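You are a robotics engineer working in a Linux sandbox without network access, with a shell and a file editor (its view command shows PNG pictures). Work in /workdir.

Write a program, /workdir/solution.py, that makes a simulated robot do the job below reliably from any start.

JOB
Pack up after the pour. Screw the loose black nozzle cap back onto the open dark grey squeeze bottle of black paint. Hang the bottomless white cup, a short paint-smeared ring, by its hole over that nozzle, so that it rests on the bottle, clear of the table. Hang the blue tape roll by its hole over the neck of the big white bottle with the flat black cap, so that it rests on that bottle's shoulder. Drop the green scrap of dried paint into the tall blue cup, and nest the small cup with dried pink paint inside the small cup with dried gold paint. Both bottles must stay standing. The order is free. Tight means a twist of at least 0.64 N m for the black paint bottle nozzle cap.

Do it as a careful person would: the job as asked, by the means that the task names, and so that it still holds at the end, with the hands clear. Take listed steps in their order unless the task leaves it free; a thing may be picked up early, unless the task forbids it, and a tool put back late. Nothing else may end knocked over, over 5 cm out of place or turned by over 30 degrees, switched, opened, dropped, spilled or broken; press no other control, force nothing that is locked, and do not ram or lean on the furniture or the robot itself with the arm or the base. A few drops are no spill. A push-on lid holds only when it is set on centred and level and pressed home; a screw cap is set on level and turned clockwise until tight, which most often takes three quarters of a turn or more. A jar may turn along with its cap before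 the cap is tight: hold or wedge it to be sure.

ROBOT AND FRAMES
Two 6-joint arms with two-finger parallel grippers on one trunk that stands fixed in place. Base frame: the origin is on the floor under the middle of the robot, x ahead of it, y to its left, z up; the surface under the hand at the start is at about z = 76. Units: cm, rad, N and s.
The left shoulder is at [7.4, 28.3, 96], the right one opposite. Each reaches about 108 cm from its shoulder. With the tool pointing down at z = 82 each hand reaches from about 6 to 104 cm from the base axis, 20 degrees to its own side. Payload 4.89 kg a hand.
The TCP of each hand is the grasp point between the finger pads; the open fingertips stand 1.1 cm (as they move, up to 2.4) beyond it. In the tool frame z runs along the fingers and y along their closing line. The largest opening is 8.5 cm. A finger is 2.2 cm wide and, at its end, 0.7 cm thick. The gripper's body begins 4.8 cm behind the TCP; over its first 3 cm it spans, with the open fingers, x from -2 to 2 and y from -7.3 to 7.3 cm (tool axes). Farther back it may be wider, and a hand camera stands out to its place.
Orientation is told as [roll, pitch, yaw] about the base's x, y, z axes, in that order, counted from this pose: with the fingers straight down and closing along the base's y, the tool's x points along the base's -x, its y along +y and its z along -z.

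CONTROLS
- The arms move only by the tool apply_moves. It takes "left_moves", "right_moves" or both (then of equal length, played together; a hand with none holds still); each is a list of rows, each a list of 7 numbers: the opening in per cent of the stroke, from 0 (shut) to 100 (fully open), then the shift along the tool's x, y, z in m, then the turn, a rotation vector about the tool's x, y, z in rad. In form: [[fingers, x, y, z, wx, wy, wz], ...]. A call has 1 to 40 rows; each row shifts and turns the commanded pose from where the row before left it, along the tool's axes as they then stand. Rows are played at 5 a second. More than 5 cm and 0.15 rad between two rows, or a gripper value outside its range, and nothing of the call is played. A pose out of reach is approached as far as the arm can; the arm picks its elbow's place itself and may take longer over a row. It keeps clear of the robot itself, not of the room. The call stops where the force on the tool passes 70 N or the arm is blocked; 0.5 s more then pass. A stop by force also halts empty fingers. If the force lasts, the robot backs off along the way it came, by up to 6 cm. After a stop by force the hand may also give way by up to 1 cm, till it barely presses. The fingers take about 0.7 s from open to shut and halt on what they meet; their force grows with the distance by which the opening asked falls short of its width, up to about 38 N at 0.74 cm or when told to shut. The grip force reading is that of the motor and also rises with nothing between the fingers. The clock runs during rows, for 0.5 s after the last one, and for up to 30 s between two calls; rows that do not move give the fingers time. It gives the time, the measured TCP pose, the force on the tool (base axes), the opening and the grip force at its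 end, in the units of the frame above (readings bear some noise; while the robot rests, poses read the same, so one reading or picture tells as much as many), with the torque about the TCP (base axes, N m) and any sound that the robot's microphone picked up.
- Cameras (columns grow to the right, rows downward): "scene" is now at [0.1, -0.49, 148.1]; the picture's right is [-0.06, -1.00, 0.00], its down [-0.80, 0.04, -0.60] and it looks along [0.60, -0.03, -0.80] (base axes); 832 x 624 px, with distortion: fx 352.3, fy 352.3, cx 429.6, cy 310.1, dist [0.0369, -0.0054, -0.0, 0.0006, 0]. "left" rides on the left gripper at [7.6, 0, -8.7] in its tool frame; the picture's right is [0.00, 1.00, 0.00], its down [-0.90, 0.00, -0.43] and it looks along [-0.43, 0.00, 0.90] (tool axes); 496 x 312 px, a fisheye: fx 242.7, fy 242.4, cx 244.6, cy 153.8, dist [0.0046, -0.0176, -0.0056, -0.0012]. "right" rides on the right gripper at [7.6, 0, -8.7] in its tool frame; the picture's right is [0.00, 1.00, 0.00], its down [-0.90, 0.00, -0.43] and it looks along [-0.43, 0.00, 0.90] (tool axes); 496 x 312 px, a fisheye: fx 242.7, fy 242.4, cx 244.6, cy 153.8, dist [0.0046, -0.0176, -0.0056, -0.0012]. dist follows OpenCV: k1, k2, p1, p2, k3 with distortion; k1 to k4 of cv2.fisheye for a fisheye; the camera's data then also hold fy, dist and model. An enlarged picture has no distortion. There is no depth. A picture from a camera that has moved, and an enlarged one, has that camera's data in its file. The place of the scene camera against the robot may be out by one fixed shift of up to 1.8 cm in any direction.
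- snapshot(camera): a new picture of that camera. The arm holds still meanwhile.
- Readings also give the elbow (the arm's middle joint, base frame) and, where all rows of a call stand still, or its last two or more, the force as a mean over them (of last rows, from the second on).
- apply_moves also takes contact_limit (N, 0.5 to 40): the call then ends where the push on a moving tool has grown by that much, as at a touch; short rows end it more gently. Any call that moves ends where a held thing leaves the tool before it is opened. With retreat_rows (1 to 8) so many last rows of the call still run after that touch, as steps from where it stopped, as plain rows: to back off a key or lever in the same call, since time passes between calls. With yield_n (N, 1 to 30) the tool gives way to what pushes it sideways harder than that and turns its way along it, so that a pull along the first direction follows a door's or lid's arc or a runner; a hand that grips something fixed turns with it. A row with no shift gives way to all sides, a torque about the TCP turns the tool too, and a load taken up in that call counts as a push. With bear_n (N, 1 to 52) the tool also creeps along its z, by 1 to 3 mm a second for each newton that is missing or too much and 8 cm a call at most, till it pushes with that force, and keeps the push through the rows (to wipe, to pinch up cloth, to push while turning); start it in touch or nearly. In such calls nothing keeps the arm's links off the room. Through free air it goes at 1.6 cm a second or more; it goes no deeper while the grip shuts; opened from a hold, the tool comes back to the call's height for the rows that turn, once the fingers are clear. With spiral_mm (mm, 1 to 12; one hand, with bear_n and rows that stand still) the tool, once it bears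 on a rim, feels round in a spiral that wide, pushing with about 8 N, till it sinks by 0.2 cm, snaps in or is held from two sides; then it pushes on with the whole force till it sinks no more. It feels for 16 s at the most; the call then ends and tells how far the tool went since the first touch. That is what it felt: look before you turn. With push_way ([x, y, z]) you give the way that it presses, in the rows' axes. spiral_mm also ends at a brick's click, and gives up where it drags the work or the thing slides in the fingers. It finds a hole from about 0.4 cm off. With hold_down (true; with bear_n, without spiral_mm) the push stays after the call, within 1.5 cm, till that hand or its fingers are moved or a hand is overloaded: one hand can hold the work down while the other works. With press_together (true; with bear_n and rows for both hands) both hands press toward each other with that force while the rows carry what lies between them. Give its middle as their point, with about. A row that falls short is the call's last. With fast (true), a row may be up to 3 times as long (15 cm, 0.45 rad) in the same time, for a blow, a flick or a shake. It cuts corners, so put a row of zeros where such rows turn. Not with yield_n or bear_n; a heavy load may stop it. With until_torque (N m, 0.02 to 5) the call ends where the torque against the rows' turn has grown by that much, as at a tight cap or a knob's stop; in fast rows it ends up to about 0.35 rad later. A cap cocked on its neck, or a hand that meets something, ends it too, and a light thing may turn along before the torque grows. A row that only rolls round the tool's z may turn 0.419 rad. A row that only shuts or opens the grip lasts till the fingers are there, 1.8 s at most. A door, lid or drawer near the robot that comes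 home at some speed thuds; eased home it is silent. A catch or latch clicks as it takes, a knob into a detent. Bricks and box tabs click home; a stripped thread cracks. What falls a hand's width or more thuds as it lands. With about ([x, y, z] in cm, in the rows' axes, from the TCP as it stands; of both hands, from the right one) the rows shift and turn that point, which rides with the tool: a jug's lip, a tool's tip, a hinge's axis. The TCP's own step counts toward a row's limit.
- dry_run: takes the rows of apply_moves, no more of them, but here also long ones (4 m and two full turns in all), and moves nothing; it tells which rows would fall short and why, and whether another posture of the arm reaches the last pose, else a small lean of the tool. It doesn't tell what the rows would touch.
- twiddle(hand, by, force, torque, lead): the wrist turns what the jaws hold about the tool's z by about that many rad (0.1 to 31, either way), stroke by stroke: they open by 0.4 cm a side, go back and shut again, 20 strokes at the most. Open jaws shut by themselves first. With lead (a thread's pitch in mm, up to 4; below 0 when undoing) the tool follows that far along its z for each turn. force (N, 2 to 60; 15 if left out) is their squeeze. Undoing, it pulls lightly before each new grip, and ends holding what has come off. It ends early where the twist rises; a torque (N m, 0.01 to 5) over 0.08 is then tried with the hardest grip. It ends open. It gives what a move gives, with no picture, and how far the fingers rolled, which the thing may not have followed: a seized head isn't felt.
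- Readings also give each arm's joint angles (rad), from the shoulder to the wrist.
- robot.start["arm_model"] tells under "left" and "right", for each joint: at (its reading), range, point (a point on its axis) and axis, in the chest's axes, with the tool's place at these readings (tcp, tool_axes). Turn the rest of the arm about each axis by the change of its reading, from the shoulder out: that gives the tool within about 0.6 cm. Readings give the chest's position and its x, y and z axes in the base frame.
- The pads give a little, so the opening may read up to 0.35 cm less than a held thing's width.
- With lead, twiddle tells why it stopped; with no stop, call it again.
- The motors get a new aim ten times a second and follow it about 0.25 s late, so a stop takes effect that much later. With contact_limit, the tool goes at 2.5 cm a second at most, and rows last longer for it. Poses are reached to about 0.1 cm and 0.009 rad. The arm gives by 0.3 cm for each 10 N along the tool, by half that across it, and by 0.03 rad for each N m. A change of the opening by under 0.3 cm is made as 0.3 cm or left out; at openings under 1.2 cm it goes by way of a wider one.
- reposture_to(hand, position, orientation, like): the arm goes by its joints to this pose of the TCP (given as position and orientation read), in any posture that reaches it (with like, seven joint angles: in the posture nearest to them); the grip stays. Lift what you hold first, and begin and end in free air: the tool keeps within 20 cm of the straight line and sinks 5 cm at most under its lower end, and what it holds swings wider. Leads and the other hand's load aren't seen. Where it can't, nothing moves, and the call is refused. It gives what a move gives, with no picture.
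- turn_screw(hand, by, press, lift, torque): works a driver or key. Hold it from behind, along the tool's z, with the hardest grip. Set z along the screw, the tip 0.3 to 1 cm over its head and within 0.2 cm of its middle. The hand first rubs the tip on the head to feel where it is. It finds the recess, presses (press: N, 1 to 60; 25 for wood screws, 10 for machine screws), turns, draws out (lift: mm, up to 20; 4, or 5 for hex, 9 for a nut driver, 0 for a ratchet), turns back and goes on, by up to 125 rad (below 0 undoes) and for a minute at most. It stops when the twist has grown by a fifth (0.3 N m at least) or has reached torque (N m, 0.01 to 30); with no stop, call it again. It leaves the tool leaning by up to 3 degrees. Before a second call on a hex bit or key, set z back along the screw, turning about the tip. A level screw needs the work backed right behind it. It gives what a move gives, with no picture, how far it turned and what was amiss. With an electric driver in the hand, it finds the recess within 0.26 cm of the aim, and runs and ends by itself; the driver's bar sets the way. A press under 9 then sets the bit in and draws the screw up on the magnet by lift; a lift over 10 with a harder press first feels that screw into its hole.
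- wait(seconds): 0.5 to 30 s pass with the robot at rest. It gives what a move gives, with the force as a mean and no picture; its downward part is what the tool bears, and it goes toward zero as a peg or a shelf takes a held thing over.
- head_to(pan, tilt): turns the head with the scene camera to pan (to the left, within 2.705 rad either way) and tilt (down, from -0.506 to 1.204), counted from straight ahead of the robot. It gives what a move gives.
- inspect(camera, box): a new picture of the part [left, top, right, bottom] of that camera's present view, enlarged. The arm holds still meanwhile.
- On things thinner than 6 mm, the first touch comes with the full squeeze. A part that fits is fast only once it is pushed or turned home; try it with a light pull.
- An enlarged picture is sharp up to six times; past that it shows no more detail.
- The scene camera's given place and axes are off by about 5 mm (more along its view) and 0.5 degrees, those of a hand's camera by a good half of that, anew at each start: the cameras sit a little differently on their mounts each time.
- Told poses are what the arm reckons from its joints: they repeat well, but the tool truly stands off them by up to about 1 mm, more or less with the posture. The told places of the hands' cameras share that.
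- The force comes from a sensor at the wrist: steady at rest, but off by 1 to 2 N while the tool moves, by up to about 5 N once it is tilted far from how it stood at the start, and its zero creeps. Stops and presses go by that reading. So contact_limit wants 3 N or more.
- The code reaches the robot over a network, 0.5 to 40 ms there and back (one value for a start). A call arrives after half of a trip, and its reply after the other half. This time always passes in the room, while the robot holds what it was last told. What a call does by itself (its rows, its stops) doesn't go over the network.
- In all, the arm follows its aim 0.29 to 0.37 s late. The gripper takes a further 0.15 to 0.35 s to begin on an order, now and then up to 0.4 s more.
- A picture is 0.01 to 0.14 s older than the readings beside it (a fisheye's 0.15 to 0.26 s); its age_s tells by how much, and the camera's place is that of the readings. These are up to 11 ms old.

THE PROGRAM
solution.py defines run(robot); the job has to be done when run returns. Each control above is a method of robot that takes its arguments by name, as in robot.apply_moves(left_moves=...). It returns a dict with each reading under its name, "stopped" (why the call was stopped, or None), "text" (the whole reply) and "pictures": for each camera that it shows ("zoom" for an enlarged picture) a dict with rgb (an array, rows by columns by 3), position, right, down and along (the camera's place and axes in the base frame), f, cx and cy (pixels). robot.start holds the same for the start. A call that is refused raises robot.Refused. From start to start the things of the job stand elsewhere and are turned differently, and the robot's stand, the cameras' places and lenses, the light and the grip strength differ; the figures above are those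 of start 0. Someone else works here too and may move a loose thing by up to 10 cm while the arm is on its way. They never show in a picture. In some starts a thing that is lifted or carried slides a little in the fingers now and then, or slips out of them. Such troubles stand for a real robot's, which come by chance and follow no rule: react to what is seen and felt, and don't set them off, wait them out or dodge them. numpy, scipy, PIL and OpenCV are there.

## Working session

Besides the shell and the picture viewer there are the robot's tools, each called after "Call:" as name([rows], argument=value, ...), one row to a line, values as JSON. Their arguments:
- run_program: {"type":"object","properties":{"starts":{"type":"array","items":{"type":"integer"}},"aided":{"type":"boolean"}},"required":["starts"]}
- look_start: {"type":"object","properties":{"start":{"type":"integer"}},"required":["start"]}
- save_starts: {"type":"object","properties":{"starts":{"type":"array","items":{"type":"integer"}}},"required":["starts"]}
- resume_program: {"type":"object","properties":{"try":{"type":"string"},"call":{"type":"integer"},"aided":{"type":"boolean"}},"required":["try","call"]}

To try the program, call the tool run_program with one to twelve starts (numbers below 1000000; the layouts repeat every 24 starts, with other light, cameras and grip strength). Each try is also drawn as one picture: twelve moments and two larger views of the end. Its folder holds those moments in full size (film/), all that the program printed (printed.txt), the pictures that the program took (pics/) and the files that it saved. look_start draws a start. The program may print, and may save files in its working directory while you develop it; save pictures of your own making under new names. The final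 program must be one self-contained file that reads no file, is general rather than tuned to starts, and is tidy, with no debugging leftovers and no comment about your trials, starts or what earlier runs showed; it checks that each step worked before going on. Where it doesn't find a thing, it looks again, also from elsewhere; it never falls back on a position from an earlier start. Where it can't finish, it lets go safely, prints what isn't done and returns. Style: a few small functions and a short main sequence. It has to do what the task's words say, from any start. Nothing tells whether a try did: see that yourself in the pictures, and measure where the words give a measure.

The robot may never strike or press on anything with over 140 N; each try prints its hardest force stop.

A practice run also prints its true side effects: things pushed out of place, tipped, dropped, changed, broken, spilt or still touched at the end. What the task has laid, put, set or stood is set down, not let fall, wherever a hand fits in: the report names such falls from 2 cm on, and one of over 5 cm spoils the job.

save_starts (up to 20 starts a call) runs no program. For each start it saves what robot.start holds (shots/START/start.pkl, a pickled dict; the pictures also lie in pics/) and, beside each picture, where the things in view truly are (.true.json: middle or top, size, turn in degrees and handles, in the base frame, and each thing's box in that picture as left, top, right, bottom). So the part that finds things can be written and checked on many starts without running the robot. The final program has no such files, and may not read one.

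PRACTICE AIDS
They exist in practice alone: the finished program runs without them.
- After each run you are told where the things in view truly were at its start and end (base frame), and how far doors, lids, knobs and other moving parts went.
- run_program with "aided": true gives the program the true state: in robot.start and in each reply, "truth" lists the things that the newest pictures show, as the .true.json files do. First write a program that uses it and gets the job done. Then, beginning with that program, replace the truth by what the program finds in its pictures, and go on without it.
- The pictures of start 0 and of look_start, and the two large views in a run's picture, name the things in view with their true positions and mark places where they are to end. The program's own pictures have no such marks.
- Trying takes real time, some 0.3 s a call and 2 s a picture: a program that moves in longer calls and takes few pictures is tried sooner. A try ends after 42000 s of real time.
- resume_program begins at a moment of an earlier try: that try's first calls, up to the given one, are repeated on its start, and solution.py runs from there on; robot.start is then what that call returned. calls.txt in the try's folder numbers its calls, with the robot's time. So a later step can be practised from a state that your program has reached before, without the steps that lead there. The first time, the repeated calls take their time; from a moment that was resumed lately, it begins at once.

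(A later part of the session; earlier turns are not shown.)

Call:
run_program(starts=[84,85,86,87,88,89], aided=true)

```text
start 84: the program ran to its end; ended at 710 s after 581 calls; force stops 0; side effects: black bottle/cap on the floor; picture: runs/038_start84/film.png
truly, at the start (base frame, cm): black paint bottle middle [50.0, 10.0, 86.4], turned -90.0 degrees; bottomless plastic cup middle [95.0, 10.0, 86.8], turned -90.0 degrees; masking tape middle [45.0, -27.0, 77.2], turned -90.0 degrees; bottle of titanium white acrylic middle [52.0, -10.0, 88.4], turned -90.0 degrees; dried paint skin middle [38.9, 21.9, 76.6], turned 0.0 degrees; blue rinsing cup middle [52.0, 25.0, 81.5], turned -90.0 degrees; used cup with dried pink paint middle [39.0, 2.0, 79.0], turned -90.0 degrees; used cup with dried gold paint middle [39.0, -12.0, 79.0], turned -90.0 degrees; titanium white acrylic cap middle [52.0, -10.0, 100.3], turned -90.0 degrees
truly, at the end (base frame, cm): black paint bottle middle [50.2, 9.6, 86.4], turned -90.0 degrees; bottomless plastic cup middle [95.0, 10.0, 86.8], turned -90.0 degrees; masking tape middle [52.0, -10.0, 97.9], turned -60.0 degrees; bottle of titanium white acrylic middle [52.0, -10.0, 88.4], turned -90.0 degrees; dried paint skin middle [52.3, 24.9, 77.0], turned 93.0 degrees; blue rinsing cup middle [52.0, 25.1, 81.5], turned -91.0 degrees; used cup with dried pink paint middle [39.0, -12.0, 81.2], turned -104.0 degrees; used cup with dried gold paint middle [39.0, -12.0, 79.0], turned -89.0 degrees
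Trouble with the cap: forced drop.
Trouble with the cap: lost sight of the cap.
Trouble with the cap: lost sight of the cap.
Trouble with the cap: lost sight of the cap.
Trouble with the cap: lost sight of the cap.
Trouble with the cap: lost sight of the cap.
Trouble with the cap: no room can be made round the cap.
Trouble with the cap: no room can be made round the cap.
Not done: cap, ring

start 85: the program ran to its end; ended at 405 s after 276 calls; force stops 0; side effects: none; picture: runs/038_start85/film.png
truly, at the start (base frame, cm): black paint bottle middle [45.0, 0.0, 86.4], turned -90.0 degrees; bottomless plastic cup middle [90.0, 0.0, 86.8], turned -90.0 degrees; masking tape middle [40.0, -37.0, 77.2], turned -90.0 degrees; bottle of titanium white acrylic middle [47.0, -20.0, 88.4], turned -90.0 degrees; dried paint skin middle [33.9, 11.9, 76.6], turned 0.0 degrees; blue rinsing cup middle [47.0, 15.0, 81.5], turned -90.0 degrees; used cup with dried pink paint middle [34.0, -8.0, 79.0], turned -90.0 degrees; used cup with dried gold paint middle [34.0, -22.0, 79.0], turned -90.0 degrees; titanium white acrylic cap middle [47.0, -20.0, 100.3], turned -90.0 degrees
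truly, at the end (base frame, cm): black paint bottle middle [44.8, 0.0, 86.4], turned -89.0 degrees; bottomless plastic cup middle [44.8, 0.0, 96.0], turned -152.0 degrees; masking tape middle [47.0, -20.0, 98.2], turned -74.0 degrees; bottle of titanium white acrylic middle [47.0, -20.0, 88.4], turned -90.0 degrees; dried paint skin middle [47.5, 17.0, 78.6], turned -56.0 degrees; blue rinsing cup middle [46.9, 15.2, 81.5], turned -90.0 degrees; used cup with dried pink paint middle [33.9, -22.0, 81.2], turned -50.0 degrees; used cup with dried gold paint middle [33.9, -22.0, 79.0], turned -94.0 degrees; titanium white acrylic cap middle [47.0, -20.0, 100.3], turned -90.0 degrees; white mixing cup middle [65.0, -66.0, 80.8], turned -90.0 degrees
truly, parts that move: paint spinner turns from 0 (shut) to 360 (open) degrees: -0 at the start, -0 to -0 on the way, 0 at the end
Trouble with the cap: forced drop.
Trouble with the ring: forced drop.
All done.

start 86: the program ran to its end; ended at 413 s after 265 calls; force stops 0; side effects: none; picture: runs/038_start86/film.png
truly, at the start (base frame, cm): black paint bottle middle [40.0, 10.0, 86.4], turned -90.0 degrees; bottomless plastic cup middle [85.0, 10.0, 86.8], turned -90.0 degrees; masking tape middle [35.0, -27.0, 77.2], turned -90.0 degrees; bottle of titanium white acrylic middle [42.0, -10.0, 88.4], turned -90.0 degrees; dried paint skin middle [28.9, 21.9, 76.6], turned 0.0 degrees; blue rinsing cup middle [42.0, 25.0, 81.5], turned -90.0 degrees; used cup with dried pink paint middle [29.0, 2.0, 79.0], turned -90.0 degrees; used cup with dried gold paint middle [29.0, -12.0, 79.0], turned -90.0 degrees; titanium white acrylic cap middle [42.0, -10.0, 100.3], turned -90.0 degrees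; black paint bottle nozzle cap middle [39.0, 38.0, 78.3], turned -90.0 degrees
truly, at the end (base frame, cm): black paint bottle middle [40.1, 10.0, 86.4], turned -90.0 degrees; bottomless plastic cup middle [40.1, 10.0, 96.1], turned -94.0 degrees; masking tape middle [42.0, -10.0, 98.2], turned -74.0 degrees; bottle of titanium white acrylic middle [42.0, -10.0, 88.4], turned -90.0 degrees; dried paint skin middle [42.2, 24.9, 77.0], turned 92.0 degrees; blue rinsing cup middle [42.0, 25.0, 81.5], turned -90.0 degrees; used cup with dried pink paint middle [29.0, -12.1, 81.2], turned -103.0 degrees; used cup with dried gold paint middle [29.0, -12.1, 79.0], turned -89.0 degrees; white mixing cup middle [60.0, -56.0, 80.8], turned -90.0 degrees; titanium white acrylic cap middle [42.0, -10.0, 100.3], turned -90.0 degrees; wooden stir stick middle [58.0, -67.0, 76.1], turned -8.0 degrees
truly, parts that move: paint spinner turns from 0 (shut) to 360 (open) degrees: -0 at the start, -0 to 0.1 on the way, 0.1 at the end
Trouble with the cap: forced drop.
Trouble with the ring: forced drop.
All done.

start 87: the program ran to its end; ended at 411 s after 296 calls; force stops 0; side effects: none; picture: runs/038_start87/film.png
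truly, at the start (base frame, cm): black paint bottle middle [50.0, -5.0, 86.4], turned -90.0 degrees; bottomless plastic cup middle [95.0, -5.0, 86.8], turned -90.0 degrees; masking tape middle [45.0, -42.0, 77.2], turned -90.0 degrees; bottle of titanium white acrylic middle [52.0, -25.0, 88.4], turned -90.0 degrees; dried paint skin middle [38.9, 6.9, 76.6], turned 0.0 degrees; blue rinsing cup middle [52.0, 10.0, 81.5], turned -90.0 degrees; used cup with dried pink paint middle [39.0, -13.0, 79.0], turned -90.0 degrees; used cup with dried gold paint middle [39.0, -27.0, 79.0], turned -90.0 degrees; titanium white acrylic cap middle [52.0, -25.0, 100.3], turned -90.0 degrees; black paint bottle nozzle cap middle [49.0, 23.0, 78.3], turned -90.0 degrees
truly, at the end (base frame, cm): black paint bottle middle [50.1, -5.1, 86.4], turned -90.0 degrees; bottomless plastic cup middle [95.0, -5.0, 86.8], turned -90.0 degrees; masking tape middle [52.0, -25.0, 97.9], turned -60.0 degrees; bottle of titanium white acrylic middle [52.0, -25.0, 88.4], turned -90.0 degrees; dried paint skin middle [52.1, 9.9, 77.0], turned 72.0 degrees; blue rinsing cup middle [52.0, 10.0, 81.5], turned -90.0 degrees; used cup with dried pink paint middle [39.0, -27.1, 81.2], turned -103.0 degrees; used cup with dried gold paint middle [39.0, -27.1, 79.0], turned -90.0 degrees; titanium white acrylic cap middle [52.0, -25.0, 100.3], turned -90.0 degrees
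truly, parts that move: paint spinner turns from 0 (shut) to 360 (open) degrees: -0 at the start, -0 to -0 on the way, -0 at the end
Trouble with the cap: forced drop.
Trouble with the cap: lost sight of the cap.
Trouble with the cap: lost sight of the cap.
Trouble with the cap: no room can be made round the cap.
Trouble with the cap: lost sight of the cap.
Trouble with the cap: no room can be made round the cap.
Trouble with the cap: lost sight of the cap.
Trouble with the cap: no room can be made round the cap.
Trouble with the cap: no room can be made round the cap.
Trouble with the cap: no room can be made round the cap.
Not done: cap, ring

start 88: the program ran to its end; ended at 452 s after 291 calls; force stops 0; side effects: none; picture: runs/038_start88/film.png
truly, at the start (base frame, cm): black paint bottle middle [50.0, 5.0, 86.4], turned -90.0 degrees; bottomless plastic cup middle [95.0, 5.0, 86.8], turned -90.0 degrees; masking tape middle [45.0, -32.0, 77.2], turned -90.0 degrees; bottle of titanium white acrylic middle [52.0, -15.0, 88.4], turned -90.0 degrees; dried paint skin middle [38.9, 16.9, 76.6], turned 0.0 degrees; blue rinsing cup middle [52.0, 20.0, 81.5], turned -90.0 degrees; used cup with dried pink paint middle [39.0, -3.0, 79.0], turned -90.0 degrees; used cup with dried gold paint middle [39.0, -17.0, 79.0], turned -90.0 degrees; titanium white acrylic cap middle [52.0, -15.0, 100.3], turned -90.0 degrees
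truly, at the end (base frame, cm): black paint bottle middle [50.0, 4.9, 86.4], turned -90.0 degrees; bottomless plastic cup middle [50.0, 4.9, 96.1], turned 44.0 degrees; masking tape middle [52.0, -15.0, 97.9], turned -60.0 degrees; bottle of titanium white acrylic middle [52.0, -15.0, 88.4], turned -90.0 degrees; dried paint skin middle [52.1, 19.9, 77.0], turned 80.0 degrees; blue rinsing cup middle [52.0, 20.0, 81.5], turned -90.0 degrees; used cup with dried pink paint middle [38.9, -17.0, 81.1], turned -107.0 degrees; used cup with dried gold paint middle [38.9, -17.0, 79.0], turned -87.0 degrees; titanium white acrylic cap middle [52.0, -15.0, 100.3], turned -90.0 degrees
truly, parts that move: paint spinner turns from 0 (shut) to 360 (open) degrees: -0 at the start, -0 to -0 on the way, -0 at the end
Trouble with the cap: forced drop.
Trouble with the ring: forced drop.
Trouble with the ring: stopped in row 37 (right hand): the held thing left the tool; the commanded pose is now the measured one.
All done.

start 89: the program ran to its end; ended at 516 s after 344 calls; force stops 0; side effects: none; picture: runs/038_start89/film.png
truly, at the start (base frame, cm): black paint bottle middle [45.0, 15.0, 86.4], turned -90.0 degrees; bottomless plastic cup middle [90.0, 15.0, 86.8], turned -90.0 degrees; masking tape middle [40.0, -22.0, 77.2], turned -90.0 degrees; bottle of titanium white acrylic middle [47.0, -5.0, 88.4], turned -90.0 degrees; dried paint skin middle [33.9, 26.9, 76.6], turned 0.0 degrees; blue rinsing cup middle [47.0, 30.0, 81.5], turned -90.0 degrees; used cup with dried pink paint middle [34.0, 7.0, 79.0], turned -90.0 degrees; used cup with dried gold paint middle [34.0, -7.0, 79.0], turned -90.0 degrees; titanium white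 acrylic cap middle [47.0, -5.0, 100.3], turned -90.0 degrees
truly, at the end (base frame, cm): black paint bottle middle [45.1, 14.8, 86.4], turned -90.0 degrees; bottomless plastic cup middle [45.1, 14.9, 96.1], turned 51.0 degrees; masking tape middle [47.0, -5.0, 98.2], turned -75.0 degrees; bottle of titanium white acrylic middle [47.0, -5.0, 88.4], turned -90.0 degrees; dried paint skin middle [47.1, 30.0, 77.0], turned 89.0 degrees; blue rinsing cup middle [47.0, 30.0, 81.5], turned -90.0 degrees; used cup with dried pink paint middle [34.0, -6.9, 81.2], turned -106.0 degrees; used cup with dried gold paint middle [34.0, -6.9, 79.0], turned -90.0 degrees; black paint bottle nozzle cap middle [45.1, 14.8, 97.8], turned -47.0 degrees; white mixing cup middle [65.0, -51.0, 80.8], turned -90.0 degrees
truly, parts that move: paint spinner turns from 0 (shut) to 360 (open) degrees: -0 at the start, -0 to -0 on the way, -0 at the end
Trouble with the cap: forced drop.
Trouble with the cap: lost sight of the cap.
Trouble with the ring: forced drop.
All done.
```

```bash
cd /workdir; python3 dev/story.py 'runs/038_*' | cut -c1-420; grep -h "FORCED DROP cap" runs/038_*/log.txt; cat dev/t_path.py; python3 dev/t_path.py runs/038_start87 cap | tail -5
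```

```text
== runs/038_start84 real 935 cpu 120 robot 709.9
   cap#94 deliver#106 DROP @(-1.1,28.0,102.0,t0)WRONG[3.68 -27.02 -24.79]t84 !no hand gets at cap set_aside#149 put_down#160 !lost sight of cap @(-0.1,-1.8,102.0,t0)WRONG[3.31 -10.71 -23.43]t79 !lost sight of cap @(-0.1,-1.8,102.0,t0)WRONG[8.69 16.24 -23.47]t91 !lost sight of cap @(-0.1,-1.8,102.0,t0)NOTFOUND !cap is not in sight @(-0.1,-1.8,102.0,t0)WRONG[10.13 16.19 -23.47]t91 !lost sight of cap @(-0.1,-1.8,102.0,t
== runs/038_start85 real 567 cpu 27 robot 404.8
   cap#101 deliver#113 DROP @(-7.7,18.2,78.3,t0) deliver#138 twist#152 OK
   ring#183 deliver#195 DROP @(19.9,-7.7,78.6,t0) deliver#236 OK
== runs/038_start86 real 565 cpu 27 robot 413.3
   cap#94 deliver#106 DROP @(-1.4,28.1,78.3,t0) deliver#131 twist#144 OK
   ring#175 deliver#187 DROP @(43.0,-1.8,86.8,t0) deliver#225 OK
== runs/038_start87 real 656 cpu 41 robot 411.4
   cap#94 deliver#106 DROP @(-17.1,-1.8,78.7,t87)WRONG[23.77 -3.50 -0.17]t91 !no hand gets at cap set_aside#148 put_down#161 !lost sight of cap @(-16.5,52.6,78.7,t87)WRONG[27.57 -62.24 -0.17]t91 !lost sight of cap @(-16.5,52.6,78.7,t87)WRONG[21.54 -55.64 -0.17]t91 !no hand gets at cap set_aside#196 !no room can be made round cap @(-16.5,52.6,78.7,t87)WRONG[24.05 -58.40 -0.17]t91 !lost sight of cap @(-16.5,52.6,78.7,t
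== runs/038_start88 real 608 cpu 30 robot 452.4
   cap#94 deliver#106 DROP @(-7.4,24.5,78.3,t0) deliver#131 twist#144 OK
   ring#175 deliver#187 DROP @(24.6,-10.7,78.6,t180) put_down#228 !stopped in row 37 (right hand): he~s now the measured one @(-12.1,-62.7,77.9,t0) deliver#251 OK
== runs/038_start89 real 703 cpu 36 robot 515.9
   cap#94 deliver#106 DROP @(3.9,4.0,77.6,t127)WRONG[-2.63 3.07 0.94]t91 !no hand gets at cap set_aside#120 put_down#131 !lost sight of cap @(4.7,-25.8,77.6,t127) put_down#177 put_down#194 @(-10.2,40.4,78.3,t0) deliver#217 twist#230 OK
   ring#261 deliver#273 DROP @(20.6,-6.3,78.6,t0) deliver#304 OK
    FORCED DROP cap 9 33 [48.87 37.97 102.20 -0.00 0.00 0.26]
    FORCED DROP cap 17 33 [37.46 18.20 106.04 0.00 -0.01 -0.34]
    FORCED DROP cap 8 33 [38.93 37.98 100.13 0.00 0.00 0.26]
    FORCED DROP cap 29 33 [49.53 -3.84 105.94 0.00 0.00 -0.50]
    FORCED DROP cap 13 33 [46.76 29.61 106.04 0.00 -0.00 0.18]
    FORCED DROP cap 32 33 [48.04 14.18 105.94 0.00 0.00 -0.27]
import sys,glob,pickle,re
d,kind=sys.argv[1],sys.argv[2]
last=None
for f in sorted(glob.glob(d+'/c*.pkl')):
    T=pickle.load(open(f,'rb'))[1]
    for n,t in T.items():
        if kind in n and "masking" not in n:
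            s=(n,t['centre'],t['tilt'])
            if s!=last: print(f.split('/')[-1],s)
            last=s
c286_right_see_load.pkl ('black paint bottle nozzle cap', [32.9, -6.8, 78.7], 87)
c294_scene_overview.pkl ('titanium white acrylic cap', [52.0, -25.0, 100.3], 0)
c294_scene_overview.pkl ('black paint bottle nozzle cap', [32.9, -6.8, 78.7], 87)
c295_scene_seat_views.pkl ('titanium white acrylic cap', [52.0, -25.0, 100.3], 0)
c295_scene_seat_views.pkl ('black paint bottle nozzle cap', [32.9, -6.8, 78.7], 87)
```

```bash
cd /workdir && awk '/FORCED DROP cap/{f=1} f' runs/038_start87/log.txt | grep -E "survey|hunt|confirm|TRUE" | head -22 | awk '{$1=$1};1' | cut -c1-130; ls runs/038_start87/c1[1-4]*.pkl | xargs -n1 basename | tr '\n' ' '
```

```text
survey ((cap),True) #118 t=171
hunt cap (0.18,[51.49 14.81 77.52 0.20 0.77 -0.60]) ERR [18.59 21.61 -1.18] tilt 127/87
confirm cap (0.13,[51.56 11.50 78.52 0.78 -0.62 -0.02]) ERR [18.66 18.30 -0.18] tilt 91/87
hunt cap (0.16,[46.72 -0.42 77.52 -0.25 0.76 -0.60]) ERR [13.82 6.38 -1.18] tilt 127/87
confirm cap (0.13,[49.19 -0.88 77.55 0.35 0.72 -0.60]) ERR [16.29 5.92 -1.15] tilt 127/87
hunt cap (0.28,[52.45 -3.07 77.50 0.39 -0.70 -0.60]) ERR [19.55 3.73 -1.20] tilt 127/87
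confirm cap (0.28,[51.09 -2.74 78.17 0.00 0.00 1.00]) ERR [18.19 4.06 -0.53] tilt 0/87
hunt cap (0.13,[55.16 -21.88 77.53 0.68 -0.42 -0.60]) ERR [22.26 -15.08 -1.17] tilt 127/87
hunt cap (0.15,[53.35 -3.45 78.53 -0.97 0.23 -0.02]) ERR [20.45 3.35 -0.17] tilt 91/87
confirm cap (0.17,[52.78 -4.35 78.53 -0.91 0.41 -0.02]) ERR [19.88 2.45 -0.17] tilt 91/87
hunt cap (0.12,[56.93 7.94 77.53 0.71 -0.36 -0.60]) ERR [24.03 14.74 -1.17] tilt 127/87
hunt cap (0.19,[56.71 9.41 77.51 0.70 0.38 -0.60]) ERR [23.81 16.21 -1.19] tilt 127/87
confirm cap (0.13,[55.59 9.58 77.51 0.67 0.43 -0.60]) ERR [22.69 16.38 -1.19] tilt 127/87
hunt cap (0.22,[53.35 -5.38 78.53 -1.00 0.07 -0.02]) ERR [20.45 1.42 -0.17] tilt 91/87
confirm cap (0.23,[52.63 -4.70 77.60 -0.90 0.39 0.17]) ERR [19.73 2.10 -1.10] tilt 80/87
hunt cap (0.25,[44.26 -3.01 78.53 -0.97 0.24 -0.02]) ERR [11.36 3.79 -0.17] tilt 91/87
confirm cap (0.07,[44.34 -3.22 78.53 -0.97 0.25 -0.02]) ERR [11.44 3.58 -0.17] tilt 91/87
hunt cap (0.18,[53.73 -31.07 78.54 0.11 -0.99 -0.02]) ERR [20.83 -24.27 -0.16] tilt 91/87
confirm cap (0.11,[56.11 -30.64 78.54 0.12 -0.99 -0.02]) ERR [23.21 -23.84 -0.16] tilt 91/87
hunt cap (0.21,[52.10 -2.80 77.52 0.70 -0.38 -0.60]) ERR [19.20 4.00 -1.18] tilt 127/87
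confirm cap (0.27,[50.34 -3.06 78.54 0.13 -0.99 -0.02]) ERR [17.44 3.74 -0.16] tilt 91/87
hunt cap (0.17,[57.02 -10.81 78.53 -0.76 -0.65 -0.02]) ERR [24.12 -4.01 -0.17] tilt 91/87
c117_scene_overview.pkl c118_scene_seat_views.pkl c119_scene_overview.pkl c120_scene_confirm.pkl c121_scene_confirm.pkl c124_left_look_down.pkl c125_left_confirm.pkl c130_right_look_down.pkl c131_right_confirm.pkl c134_right_look_down.pkl c135_right_confirm.pkl c136_right_confirm.pkl c139_right_look_down.pkl c140_right_confirm.pkl c141_right_confirm.pkl c146_left_look_down.pkl c147_left_confirm.pkl c148_left_confirm.pkl 
```

```bash
cd /workdir && cp dev/sol.py solution.py && python3 -m py_compile solution.py && grep -n -i -E "truth|pickle|open\(|trial|start [0-9]|debug" solution.py; wc -l solution.py
```

```text
1133 solution.py
```

Call:
run_program(starts=[1000,1001,1002,1003,1004,1005,1006,1007,1008,1009,1010,1011])

```text
start 1000: the program ran to its end; ended at 328 s after 212 calls; force stops 0; side effects: none; picture: runs/039_start1000/film.png
truly, at the start (base frame, cm): black paint bottle middle [50.0, 5.0, 86.4], turned -90.0 degrees; bottomless plastic cup middle [95.0, 5.0, 86.8], turned -90.0 degrees; masking tape middle [45.0, -32.0, 77.2], turned -90.0 degrees; bottle of titanium white acrylic middle [52.0, -15.0, 88.4], turned -90.0 degrees; dried paint skin middle [38.9, 16.9, 76.6], turned 0.0 degrees; blue rinsing cup middle [52.0, 20.0, 81.5], turned -90.0 degrees; used cup with dried pink paint middle [39.0, -3.0, 79.0], turned -90.0 degrees; used cup with dried gold paint middle [39.0, -17.0, 79.0], turned -90.0 degrees; titanium white acrylic cap middle [52.0, -15.0, 100.3], turned -90.0 degrees
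truly, at the end (base frame, cm): black paint bottle middle [49.8, 5.0, 86.4], turned -90.0 degrees; bottomless plastic cup middle [49.8, 5.0, 96.0], turned -121.0 degrees; masking tape middle [52.0, -15.0, 97.9], turned -60.0 degrees; bottle of titanium white acrylic middle [52.0, -15.0, 88.4], turned -90.0 degrees; dried paint skin middle [51.8, 20.2, 77.0], turned 64.0 degrees; blue rinsing cup middle [52.0, 20.0, 81.5], turned -90.0 degrees; used cup with dried pink paint middle [39.0, -16.8, 81.1], turned -22.0 degrees; used cup with dried gold paint middle [39.0, -16.8, 79.0], turned -92.0 degrees; titanium white acrylic cap middle [52.0, -15.0, 100.3], turned -90.0 degrees
truly, parts that move: paint spinner turns from 0 (shut) to 360 (open) degrees: -0 at the start, -0 to -0 on the way, 0 at the end
All done.

start 1001: the program ran to its end; ended at 313 s after 204 calls; force stops 0; side effects: none; picture: runs/039_start1001/film.png
truly, at the start (base frame, cm): black paint bottle middle [45.0, 15.0, 86.4], turned -90.0 degrees; bottomless plastic cup middle [90.0, 15.0, 86.8], turned -90.0 degrees; masking tape middle [40.0, -22.0, 77.2], turned -90.0 degrees; bottle of titanium white acrylic middle [47.0, -5.0, 88.4], turned -90.0 degrees; dried paint skin middle [33.9, 26.9, 76.6], turned 0.0 degrees; blue rinsing cup middle [47.0, 30.0, 81.5], turned -90.0 degrees; used cup with dried pink paint middle [34.0, 7.0, 79.0], turned -90.0 degrees; used cup with dried gold paint middle [34.0, -7.0, 79.0], turned -90.0 degrees; titanium white acrylic cap middle [47.0, -5.0, 100.3], turned -90.0 degrees
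truly, at the end (base frame, cm): black paint bottle middle [44.9, 15.2, 86.4], turned -90.0 degrees; bottomless plastic cup middle [44.9, 15.1, 96.0], turned -122.0 degrees; masking tape middle [47.0, -5.0, 98.2], turned -75.0 degrees; bottle of titanium white acrylic middle [47.0, -5.0, 88.4], turned -90.0 degrees; dried paint skin middle [46.6, 30.1, 77.0], turned 51.0 degrees; blue rinsing cup middle [46.8, 30.0, 81.5], turned -90.0 degrees; used cup with dried pink paint middle [33.9, -6.9, 81.2], turned -105.0 degrees; used cup with dried gold paint middle [34.0, -6.9, 79.0], turned -89.0 degrees; black paint bottle nozzle cap middle [44.9, 15.2, 97.8], turned -27.0 degrees; white mixing cup middle [65.0, -51.0, 80.8], turned -90.0 degrees
truly, parts that move: paint spinner turns from 0 (shut) to 360 (open) degrees: -0 at the start, -0 to -0 on the way, -0 at the end
All done.

start 1002: the program ran to its end; ended at 335 s after 219 calls; force stops 0; side effects: none; picture: runs/039_start1002/film.png
truly, at the start (base frame, cm): black paint bottle middle [50.0, 10.0, 86.4], turned -90.0 degrees; bottomless plastic cup middle [95.0, 10.0, 86.8], turned -90.0 degrees; masking tape middle [45.0, -27.0, 77.2], turned -90.0 degrees; bottle of titanium white acrylic middle [52.0, -10.0, 88.4], turned -90.0 degrees; dried paint skin middle [38.9, 21.9, 76.6], turned 0.0 degrees; blue rinsing cup middle [52.0, 25.0, 81.5], turned -90.0 degrees; used cup with dried pink paint middle [39.0, 2.0, 79.0], turned -90.0 degrees; used cup with dried gold paint middle [39.0, -12.0, 79.0], turned -90.0 degrees; titanium white acrylic cap middle [52.0, -10.0, 100.3], turned -90.0 degrees; black paint bottle nozzle cap middle [49.0, 38.0, 78.3], turned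 -90.0 degrees
truly, at the end (base frame, cm): black paint bottle middle [49.9, 10.1, 86.4], turned -90.0 degrees; bottomless plastic cup middle [49.9, 10.1, 96.0], turned -90.0 degrees; masking tape middle [52.0, -10.0, 98.2], turned -77.0 degrees; bottle of titanium white acrylic middle [52.0, -10.0, 88.4], turned -90.0 degrees; dried paint skin middle [52.1, 25.0, 77.0], turned 88.0 degrees; blue rinsing cup middle [52.0, 25.0, 81.5], turned -90.0 degrees; used cup with dried pink paint middle [39.0, -12.0, 81.1], turned -110.0 degrees; used cup with dried gold paint middle [39.0, -12.0, 79.0], turned -87.0 degrees
truly, parts that move: paint spinner turns from 0 (shut) to 360 (open) degrees: -0 at the start, -0 to -0 on the way, 0 at the end
All done.

start 1003: the program ran to its end; ended at 334 s after 223 calls; force stops 0; side effects: none; picture: runs/039_start1003/film.png
truly, at the start (base frame, cm): black paint bottle middle [45.0, 10.0, 86.4], turned -90.0 degrees; bottomless plastic cup middle [90.0, 10.0, 86.8], turned -90.0 degrees; masking tape middle [40.0, -27.0, 77.2], turned -90.0 degrees; bottle of titanium white acrylic middle [47.0, -10.0, 88.4], turned -90.0 degrees; dried paint skin middle [33.9, 21.9, 76.6], turned 0.0 degrees; blue rinsing cup middle [47.0, 25.0, 81.5], turned -90.0 degrees; used cup with dried pink paint middle [34.0, 2.0, 79.0], turned -90.0 degrees; used cup with dried gold paint middle [34.0, -12.0, 79.0], turned -90.0 degrees; titanium white acrylic cap middle [47.0, -10.0, 100.3], turned -90.0 degrees; black paint bottle nozzle cap middle [44.0, 38.0, 78.3], turned -90.0 degrees
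truly, at the end (base frame, cm): black paint bottle middle [45.0, 9.9, 86.4], turned -90.0 degrees; bottomless plastic cup middle [45.0, 9.9, 96.1], turned -165.0 degrees; masking tape middle [47.1, -9.8, 98.2], turned -74.0 degrees; bottle of titanium white acrylic middle [47.0, -10.0, 88.4], turned -90.0 degrees; dried paint skin middle [47.8, 24.7, 77.2], turned 79.0 degrees; blue rinsing cup middle [46.8, 25.0, 81.5], turned -91.0 degrees; used cup with dried pink paint middle [34.1, -12.0, 81.1], turned -106.0 degrees; used cup with dried gold paint middle [34.1, -12.0, 79.0], turned -86.0 degrees; white mixing cup middle [65.0, -56.0, 80.8], turned -90.0 degrees; titanium white acrylic cap middle [47.0, -10.0, 100.3], turned -90.0 degrees
truly, parts that move: paint spinner turns from 0 (shut) to 360 (open) degrees: -0 at the start, -0 to -0 on the way, 0 at the end
All done.

start 1004: the program ran to its end; ended at 323 s after 210 calls; force stops 0; side effects: none; picture: runs/039_start1004/film.png
truly, at the start (base frame, cm): black paint bottle middle [45.0, 0.0, 86.4], turned -90.0 degrees; bottomless plastic cup middle [90.0, 0.0, 86.8], turned -90.0 degrees; masking tape middle [40.0, -37.0, 77.2], turned -90.0 degrees; bottle of titanium white acrylic middle [47.0, -20.0, 88.4], turned -90.0 degrees; dried paint skin middle [33.9, 11.9, 76.6], turned 0.0 degrees; blue rinsing cup middle [47.0, 15.0, 81.5], turned -90.0 degrees; used cup with dried pink paint middle [34.0, -8.0, 79.0], turned -90.0 degrees; used cup with dried gold paint middle [34.0, -22.0, 79.0], turned -90.0 degrees; titanium white acrylic cap middle [47.0, -20.0, 100.3], turned -90.0 degrees
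truly, at the end (base frame, cm): black paint bottle middle [45.0, -0.1, 86.4], turned -90.0 degrees; bottomless plastic cup middle [45.0, -0.1, 96.0], turned -107.0 degrees; masking tape middle [47.1, -19.8, 98.2], turned -75.0 degrees; bottle of titanium white acrylic middle [47.0, -20.0, 88.4], turned -90.0 degrees; dried paint skin middle [47.1, 14.9, 77.0], turned 73.0 degrees; blue rinsing cup middle [47.0, 15.0, 81.5], turned -90.0 degrees; used cup with dried pink paint middle [33.9, -22.1, 81.1], turned -5.0 degrees; used cup with dried gold paint middle [33.9, -22.1, 79.0], turned -84.0 degrees; titanium white acrylic cap middle [47.0, -20.0, 100.3], turned -90.0 degrees; white mixing cup middle [65.0, -66.0, 80.8], turned -90.0 degrees
truly, parts that move: paint spinner turns from 0 (shut) to 360 (open) degrees: -0 at the start, -0 to -0 on the way, -0 at the end
All done.

start 1005: the program ran to its end; ended at 312 s after 202 calls; force stops 0; side effects: none; picture: runs/039_start1005/film.png
truly, at the start (base frame, cm): black paint bottle middle [45.0, 10.0, 86.4], turned -90.0 degrees; bottomless plastic cup middle [90.0, 10.0, 86.8], turned -90.0 degrees; masking tape middle [40.0, -27.0, 77.2], turned -90.0 degrees; bottle of titanium white acrylic middle [47.0, -10.0, 88.4], turned -90.0 degrees; dried paint skin middle [33.9, 21.9, 76.6], turned 0.0 degrees; blue rinsing cup middle [47.0, 25.0, 81.5], turned -90.0 degrees; used cup with dried pink paint middle [34.0, 2.0, 79.0], turned -90.0 degrees; used cup with dried gold paint middle [34.0, -12.0, 79.0], turned -90.0 degrees; titanium white acrylic cap middle [47.0, -10.0, 100.3], turned -90.0 degrees; black paint bottle nozzle cap middle [44.0, 38.0, 78.3], turned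 -90.0 degrees
truly, at the end (base frame, cm): black paint bottle middle [44.8, 10.0, 86.4], turned -90.0 degrees; bottomless plastic cup middle [44.8, 10.0, 96.1], turned -154.0 degrees; masking tape middle [47.0, -10.0, 98.2], turned -75.0 degrees; bottle of titanium white acrylic middle [47.0, -10.0, 88.4], turned -90.0 degrees; dried paint skin middle [47.1, 25.0, 77.0], turned 89.0 degrees; blue rinsing cup middle [47.0, 25.0, 81.5], turned -90.0 degrees; used cup with dried pink paint middle [34.0, -12.0, 81.2], turned -105.0 degrees; used cup with dried gold paint middle [34.0, -12.0, 79.0], turned -88.0 degrees; white mixing cup middle [65.0, -56.0, 80.8], turned -90.0 degrees; titanium white acrylic cap middle [47.0, -10.0, 100.3], turned -90.0 degrees
truly, parts that move: paint spinner turns from 0 (shut) to 360 (open) degrees: -0 at the start, -0 to -0 on the way, -0 at the end
All done.

start 1006: the program ran to its end; ended at 318 s after 216 calls; force stops 0; side effects: none; picture: runs/039_start1006/film.png
truly, at the start (base frame, cm): black paint bottle middle [45.0, 0.0, 86.4], turned -90.0 degrees; bottomless plastic cup middle [90.0, 0.0, 86.8], turned -90.0 degrees; masking tape middle [40.0, -37.0, 77.2], turned -90.0 degrees; bottle of titanium white acrylic middle [47.0, -20.0, 88.4], turned -90.0 degrees; dried paint skin middle [33.9, 11.9, 76.6], turned 0.0 degrees; blue rinsing cup middle [47.0, 15.0, 81.5], turned -90.0 degrees; used cup with dried pink paint middle [34.0, -8.0, 79.0], turned -90.0 degrees; used cup with dried gold paint middle [34.0, -22.0, 79.0], turned -90.0 degrees; titanium white acrylic cap middle [47.0, -20.0, 100.3], turned -90.0 degrees
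truly, at the end (base frame, cm): black paint bottle middle [44.6, -0.1, 86.4], turned -90.0 degrees; bottomless plastic cup middle [44.6, -0.1, 96.1], turned -105.0 degrees; masking tape middle [47.0, -20.0, 98.2], turned -73.0 degrees; bottle of titanium white acrylic middle [47.0, -20.0, 88.4], turned -90.0 degrees; dried paint skin middle [47.1, 14.9, 77.0], turned 74.0 degrees; blue rinsing cup middle [47.0, 15.0, 81.5], turned -90.0 degrees; used cup with dried pink paint middle [34.1, -22.1, 81.1], turned -122.0 degrees; used cup with dried gold paint middle [34.1, -22.1, 79.0], turned -91.0 degrees; titanium white acrylic cap middle [47.0, -20.0, 100.3], turned -90.0 degrees; white mixing cup middle [65.0, -66.0, 80.8], turned -90.0 degrees
truly, parts that move: paint spinner turns from 0 (shut) to 360 (open) degrees: -0 at the start, -0 to -0 on the way, 0 at the end
All done.

start 1007: the program ran to its end; ended at 314 s after 209 calls; force stops 0; side effects: none; picture: runs/039_start1007/film.png
truly, at the start (base frame, cm): black paint bottle middle [55.0, 15.0, 86.4], turned -90.0 degrees; bottomless plastic cup middle [100.0, 15.0, 86.8], turned -90.0 degrees; masking tape middle [50.0, -22.0, 77.2], turned -90.0 degrees; bottle of titanium white acrylic middle [57.0, -5.0, 88.4], turned -90.0 degrees; dried paint skin middle [43.9, 26.9, 76.6], turned 0.0 degrees; blue rinsing cup middle [57.0, 30.0, 81.5], turned -90.0 degrees; used cup with dried pink paint middle [44.0, 7.0, 79.0], turned -90.0 degrees; used cup with dried gold paint middle [44.0, -7.0, 79.0], turned -90.0 degrees; titanium white acrylic cap middle [57.0, -5.0, 100.3], turned -90.0 degrees; black paint bottle nozzle cap middle [54.0, 43.0, 78.3], turned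 -90.0 degrees
truly, at the end (base frame, cm): black paint bottle middle [55.1, 15.1, 86.4], turned -91.0 degrees; bottomless plastic cup middle [55.1, 15.1, 96.1], turned -101.0 degrees; masking tape middle [57.1, -4.9, 98.2], turned -76.0 degrees; bottle of titanium white acrylic middle [57.0, -5.0, 88.4], turned -90.0 degrees; dried paint skin middle [57.1, 29.8, 77.0], turned 82.0 degrees; blue rinsing cup middle [57.0, 30.0, 81.5], turned -90.0 degrees; used cup with dried pink paint middle [44.0, -7.0, 81.2], turned -106.0 degrees; used cup with dried gold paint middle [44.0, -7.0, 79.0], turned -89.0 degrees; black paint bottle nozzle cap middle [55.1, 15.1, 97.8], turned -31.0 degrees
truly, parts that move: paint spinner turns from 0 (shut) to 360 (open) degrees: -0 at the start, -0 to -0 on the way, 0 at the end
All done.

start 1008: the program ran to its end; ended at 329 s after 222 calls; force stops 0; side effects: none; picture: runs/039_start1008/film.png
truly, at the start (base frame, cm): black paint bottle middle [40.0, 10.0, 86.4], turned -90.0 degrees; bottomless plastic cup middle [85.0, 10.0, 86.8], turned -90.0 degrees; masking tape middle [35.0, -27.0, 77.2], turned -90.0 degrees; bottle of titanium white acrylic middle [42.0, -10.0, 88.4], turned -90.0 degrees; dried paint skin middle [28.9, 21.9, 76.6], turned 0.0 degrees; blue rinsing cup middle [42.0, 25.0, 81.5], turned -90.0 degrees; used cup with dried pink paint middle [29.0, 2.0, 79.0], turned -90.0 degrees; used cup with dried gold paint middle [29.0, -12.0, 79.0], turned -90.0 degrees; titanium white acrylic cap middle [42.0, -10.0, 100.3], turned -90.0 degrees
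truly, at the end (base frame, cm): black paint bottle middle [40.2, 9.9, 86.4], turned -90.0 degrees; bottomless plastic cup middle [40.2, 9.9, 96.0], turned -86.0 degrees; masking tape middle [42.1, -9.9, 98.2], turned -74.0 degrees; bottle of titanium white acrylic middle [42.0, -10.0, 88.4], turned -90.0 degrees; dried paint skin middle [42.1, 25.0, 77.0], turned 88.0 degrees; blue rinsing cup middle [42.0, 25.0, 81.5], turned -90.0 degrees; used cup with dried pink paint middle [29.0, -12.0, 81.1], turned -15.0 degrees; used cup with dried gold paint middle [29.0, -12.1, 79.0], turned -92.0 degrees; white mixing cup middle [60.0, -56.0, 80.8], turned -90.0 degrees; titanium white acrylic cap middle [42.0, -10.0, 100.3], turned -90.0 degrees; wooden stir stick middle [58.0, -67.0, 76.1], turned -8.0 degrees
truly, parts that move: paint spinner turns from 0 (shut) to 360 (open) degrees: -0 at the start, -0 to -0 on the way, 0 at the end
All done.

start 1009: the program ran to its end; ended at 334 s after 219 calls; force stops 0; side effects: none; picture: runs/039_start1009/film.png
truly, at the start (base frame, cm): black paint bottle middle [50.0, 15.0, 86.4], turned -90.0 degrees; bottomless plastic cup middle [95.0, 15.0, 86.8], turned -90.0 degrees; masking tape middle [45.0, -22.0, 77.2], turned -90.0 degrees; bottle of titanium white acrylic middle [52.0, -5.0, 88.4], turned -90.0 degrees; dried paint skin middle [38.9, 26.9, 76.6], turned 0.0 degrees; blue rinsing cup middle [52.0, 30.0, 81.5], turned -90.0 degrees; used cup with dried pink paint middle [39.0, 7.0, 79.0], turned -90.0 degrees; used cup with dried gold paint middle [39.0, -7.0, 79.0], turned -90.0 degrees; titanium white acrylic cap middle [52.0, -5.0, 100.3], turned -90.0 degrees; black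 paint bottle nozzle cap middle [49.0, 43.0, 78.3], turned -90.0 degrees
truly, at the end (base frame, cm): black paint bottle middle [50.1, 15.0, 86.4], turned -90.0 degrees; bottomless plastic cup middle [50.0, 15.0, 96.0], turned -64.0 degrees; masking tape middle [52.0, -5.0, 98.2], turned -77.0 degrees; bottle of titanium white acrylic middle [52.0, -5.0, 88.4], turned -90.0 degrees; dried paint skin middle [51.9, 30.0, 77.0], turned 75.0 degrees; blue rinsing cup middle [52.0, 30.0, 81.5], turned -90.0 degrees; used cup with dried pink paint middle [38.8, -6.9, 81.1], turned -108.0 degrees; used cup with dried gold paint middle [38.8, -6.9, 79.0], turned -89.0 degrees; black paint bottle nozzle cap middle [50.1, 15.0, 97.9], turned -29.0 degrees
truly, parts that move: paint spinner turns from 0 (shut) to 360 (open) degrees: -0 at the start, -0 to -0 on the way, 0 at the end
All done.

start 1010: the program ran to its end; ended at 316 s after 202 calls; force stops 0; side effects: none; picture: runs/039_start1010/film.png
truly, at the start (base frame, cm): black paint bottle middle [45.0, 5.0, 86.4], turned -90.0 degrees; bottomless plastic cup middle [90.0, 5.0, 86.8], turned -90.0 degrees; masking tape middle [40.0, -32.0, 77.2], turned -90.0 degrees; bottle of titanium white acrylic middle [47.0, -15.0, 88.4], turned -90.0 degrees; dried paint skin middle [33.9, 16.9, 76.6], turned 0.0 degrees; blue rinsing cup middle [47.0, 20.0, 81.5], turned -90.0 degrees; used cup with dried pink paint middle [34.0, -3.0, 79.0], turned -90.0 degrees; used cup with dried gold paint middle [34.0, -17.0, 79.0], turned -90.0 degrees; titanium white acrylic cap middle [47.0, -15.0, 100.3], turned -90.0 degrees
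truly, at the end (base frame, cm): black paint bottle middle [45.2, 5.0, 86.4], turned -91.0 degrees; bottomless plastic cup middle [45.2, 5.0, 96.0], turned -102.0 degrees; masking tape middle [47.0, -15.0, 97.9], turned -60.0 degrees; bottle of titanium white acrylic middle [47.0, -15.0, 88.4], turned -90.0 degrees; dried paint skin middle [47.1, 19.9, 77.0], turned 72.0 degrees; blue rinsing cup middle [47.0, 20.0, 81.5], turned -90.0 degrees; used cup with dried pink paint middle [33.9, -17.0, 81.1], turned -93.0 degrees; used cup with dried gold paint middle [33.9, -17.0, 79.0], turned -91.0 degrees; titanium white acrylic cap middle [47.0, -15.0, 100.3], turned -90.0 degrees; white mixing cup middle [65.0, -61.0, 80.8], turned -90.0 degrees
truly, parts that move: paint spinner turns from 0 (shut) to 360 (open) degrees: -0 at the start, -0 to -0 on the way, 0 at the end
All done.

start 1011: the program ran to its end; ended at 326 s after 209 calls; force stops 0; side effects: none; picture: runs/039_start1011/film.png
truly, at the start (base frame, cm): black paint bottle middle [40.0, 15.0, 86.4], turned -90.0 degrees; bottomless plastic cup middle [85.0, 15.0, 86.8], turned -90.0 degrees; masking tape middle [35.0, -22.0, 77.2], turned -90.0 degrees; bottle of titanium white acrylic middle [42.0, -5.0, 88.4], turned -90.0 degrees; dried paint skin middle [28.9, 26.9, 76.6], turned 0.0 degrees; blue rinsing cup middle [42.0, 30.0, 81.5], turned -90.0 degrees; used cup with dried pink paint middle [29.0, 7.0, 79.0], turned -90.0 degrees; used cup with dried gold paint middle [29.0, -7.0, 79.0], turned -90.0 degrees; titanium white acrylic cap middle [42.0, -5.0, 100.3], turned -90.0 degrees
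truly, at the end (base frame, cm): black paint bottle middle [39.9, 15.1, 86.4], turned -90.0 degrees; bottomless plastic cup middle [39.9, 15.1, 96.0], turned -89.0 degrees; masking tape middle [42.1, -4.9, 98.2], turned -75.0 degrees; bottle of titanium white acrylic middle [42.0, -5.0, 88.4], turned -90.0 degrees; dried paint skin middle [43.3, 28.2, 78.7], turned -29.0 degrees; blue rinsing cup middle [42.4, 30.0, 81.5], turned -90.0 degrees; used cup with dried pink paint middle [29.1, -7.0, 81.1], turned -108.0 degrees; used cup with dried gold paint middle [29.1, -7.0, 79.0], turned -87.0 degrees; white mixing cup middle [60.0, -51.0, 80.8], turned -90.0 degrees; black paint bottle nozzle cap middle [39.9, 15.1, 97.8], turned -46.0 degrees; wooden stir stick middle [58.0, -62.0, 76.1], turned -8.0 degrees; wooden stir stick middle [59.0, -66.0, 76.1], turned 5.0 degrees
truly, parts that move: paint spinner turns from 0 (shut) to 360 (open) degrees: -0 at the start, -0 to -0 on the way, 0 at the end
All done.
```

```bash
cd /workdir && ls runs/039_start1000/pics | tail -4; cat > dev/t_end.py <<'E'
import sys,glob,cv2,numpy as np
ims=[]
for d in sorted(glob.glob(sys.argv[1])):
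    f=sorted(glob.glob(d+'/pics/*zoom*.png'))[-1]
    im=cv2.resize(cv2.imread(f),(400,300),interpolation=cv2.INTER_AREA); cv2.putText(im,d.split('start')[-1],(5,22),0,0.7,(0,0,255),2); ims.append(im)
cv2.imwrite('dev/o.png',np.vstack([np.hstack(ims[i:i+4]) for i in range(0,len(ims),4)]))
E
python3 dev/t_end.py 'runs/039_*'
```

```text
239_scene.json
239_scene.png
240_zoom.json
240_zoom.png
```

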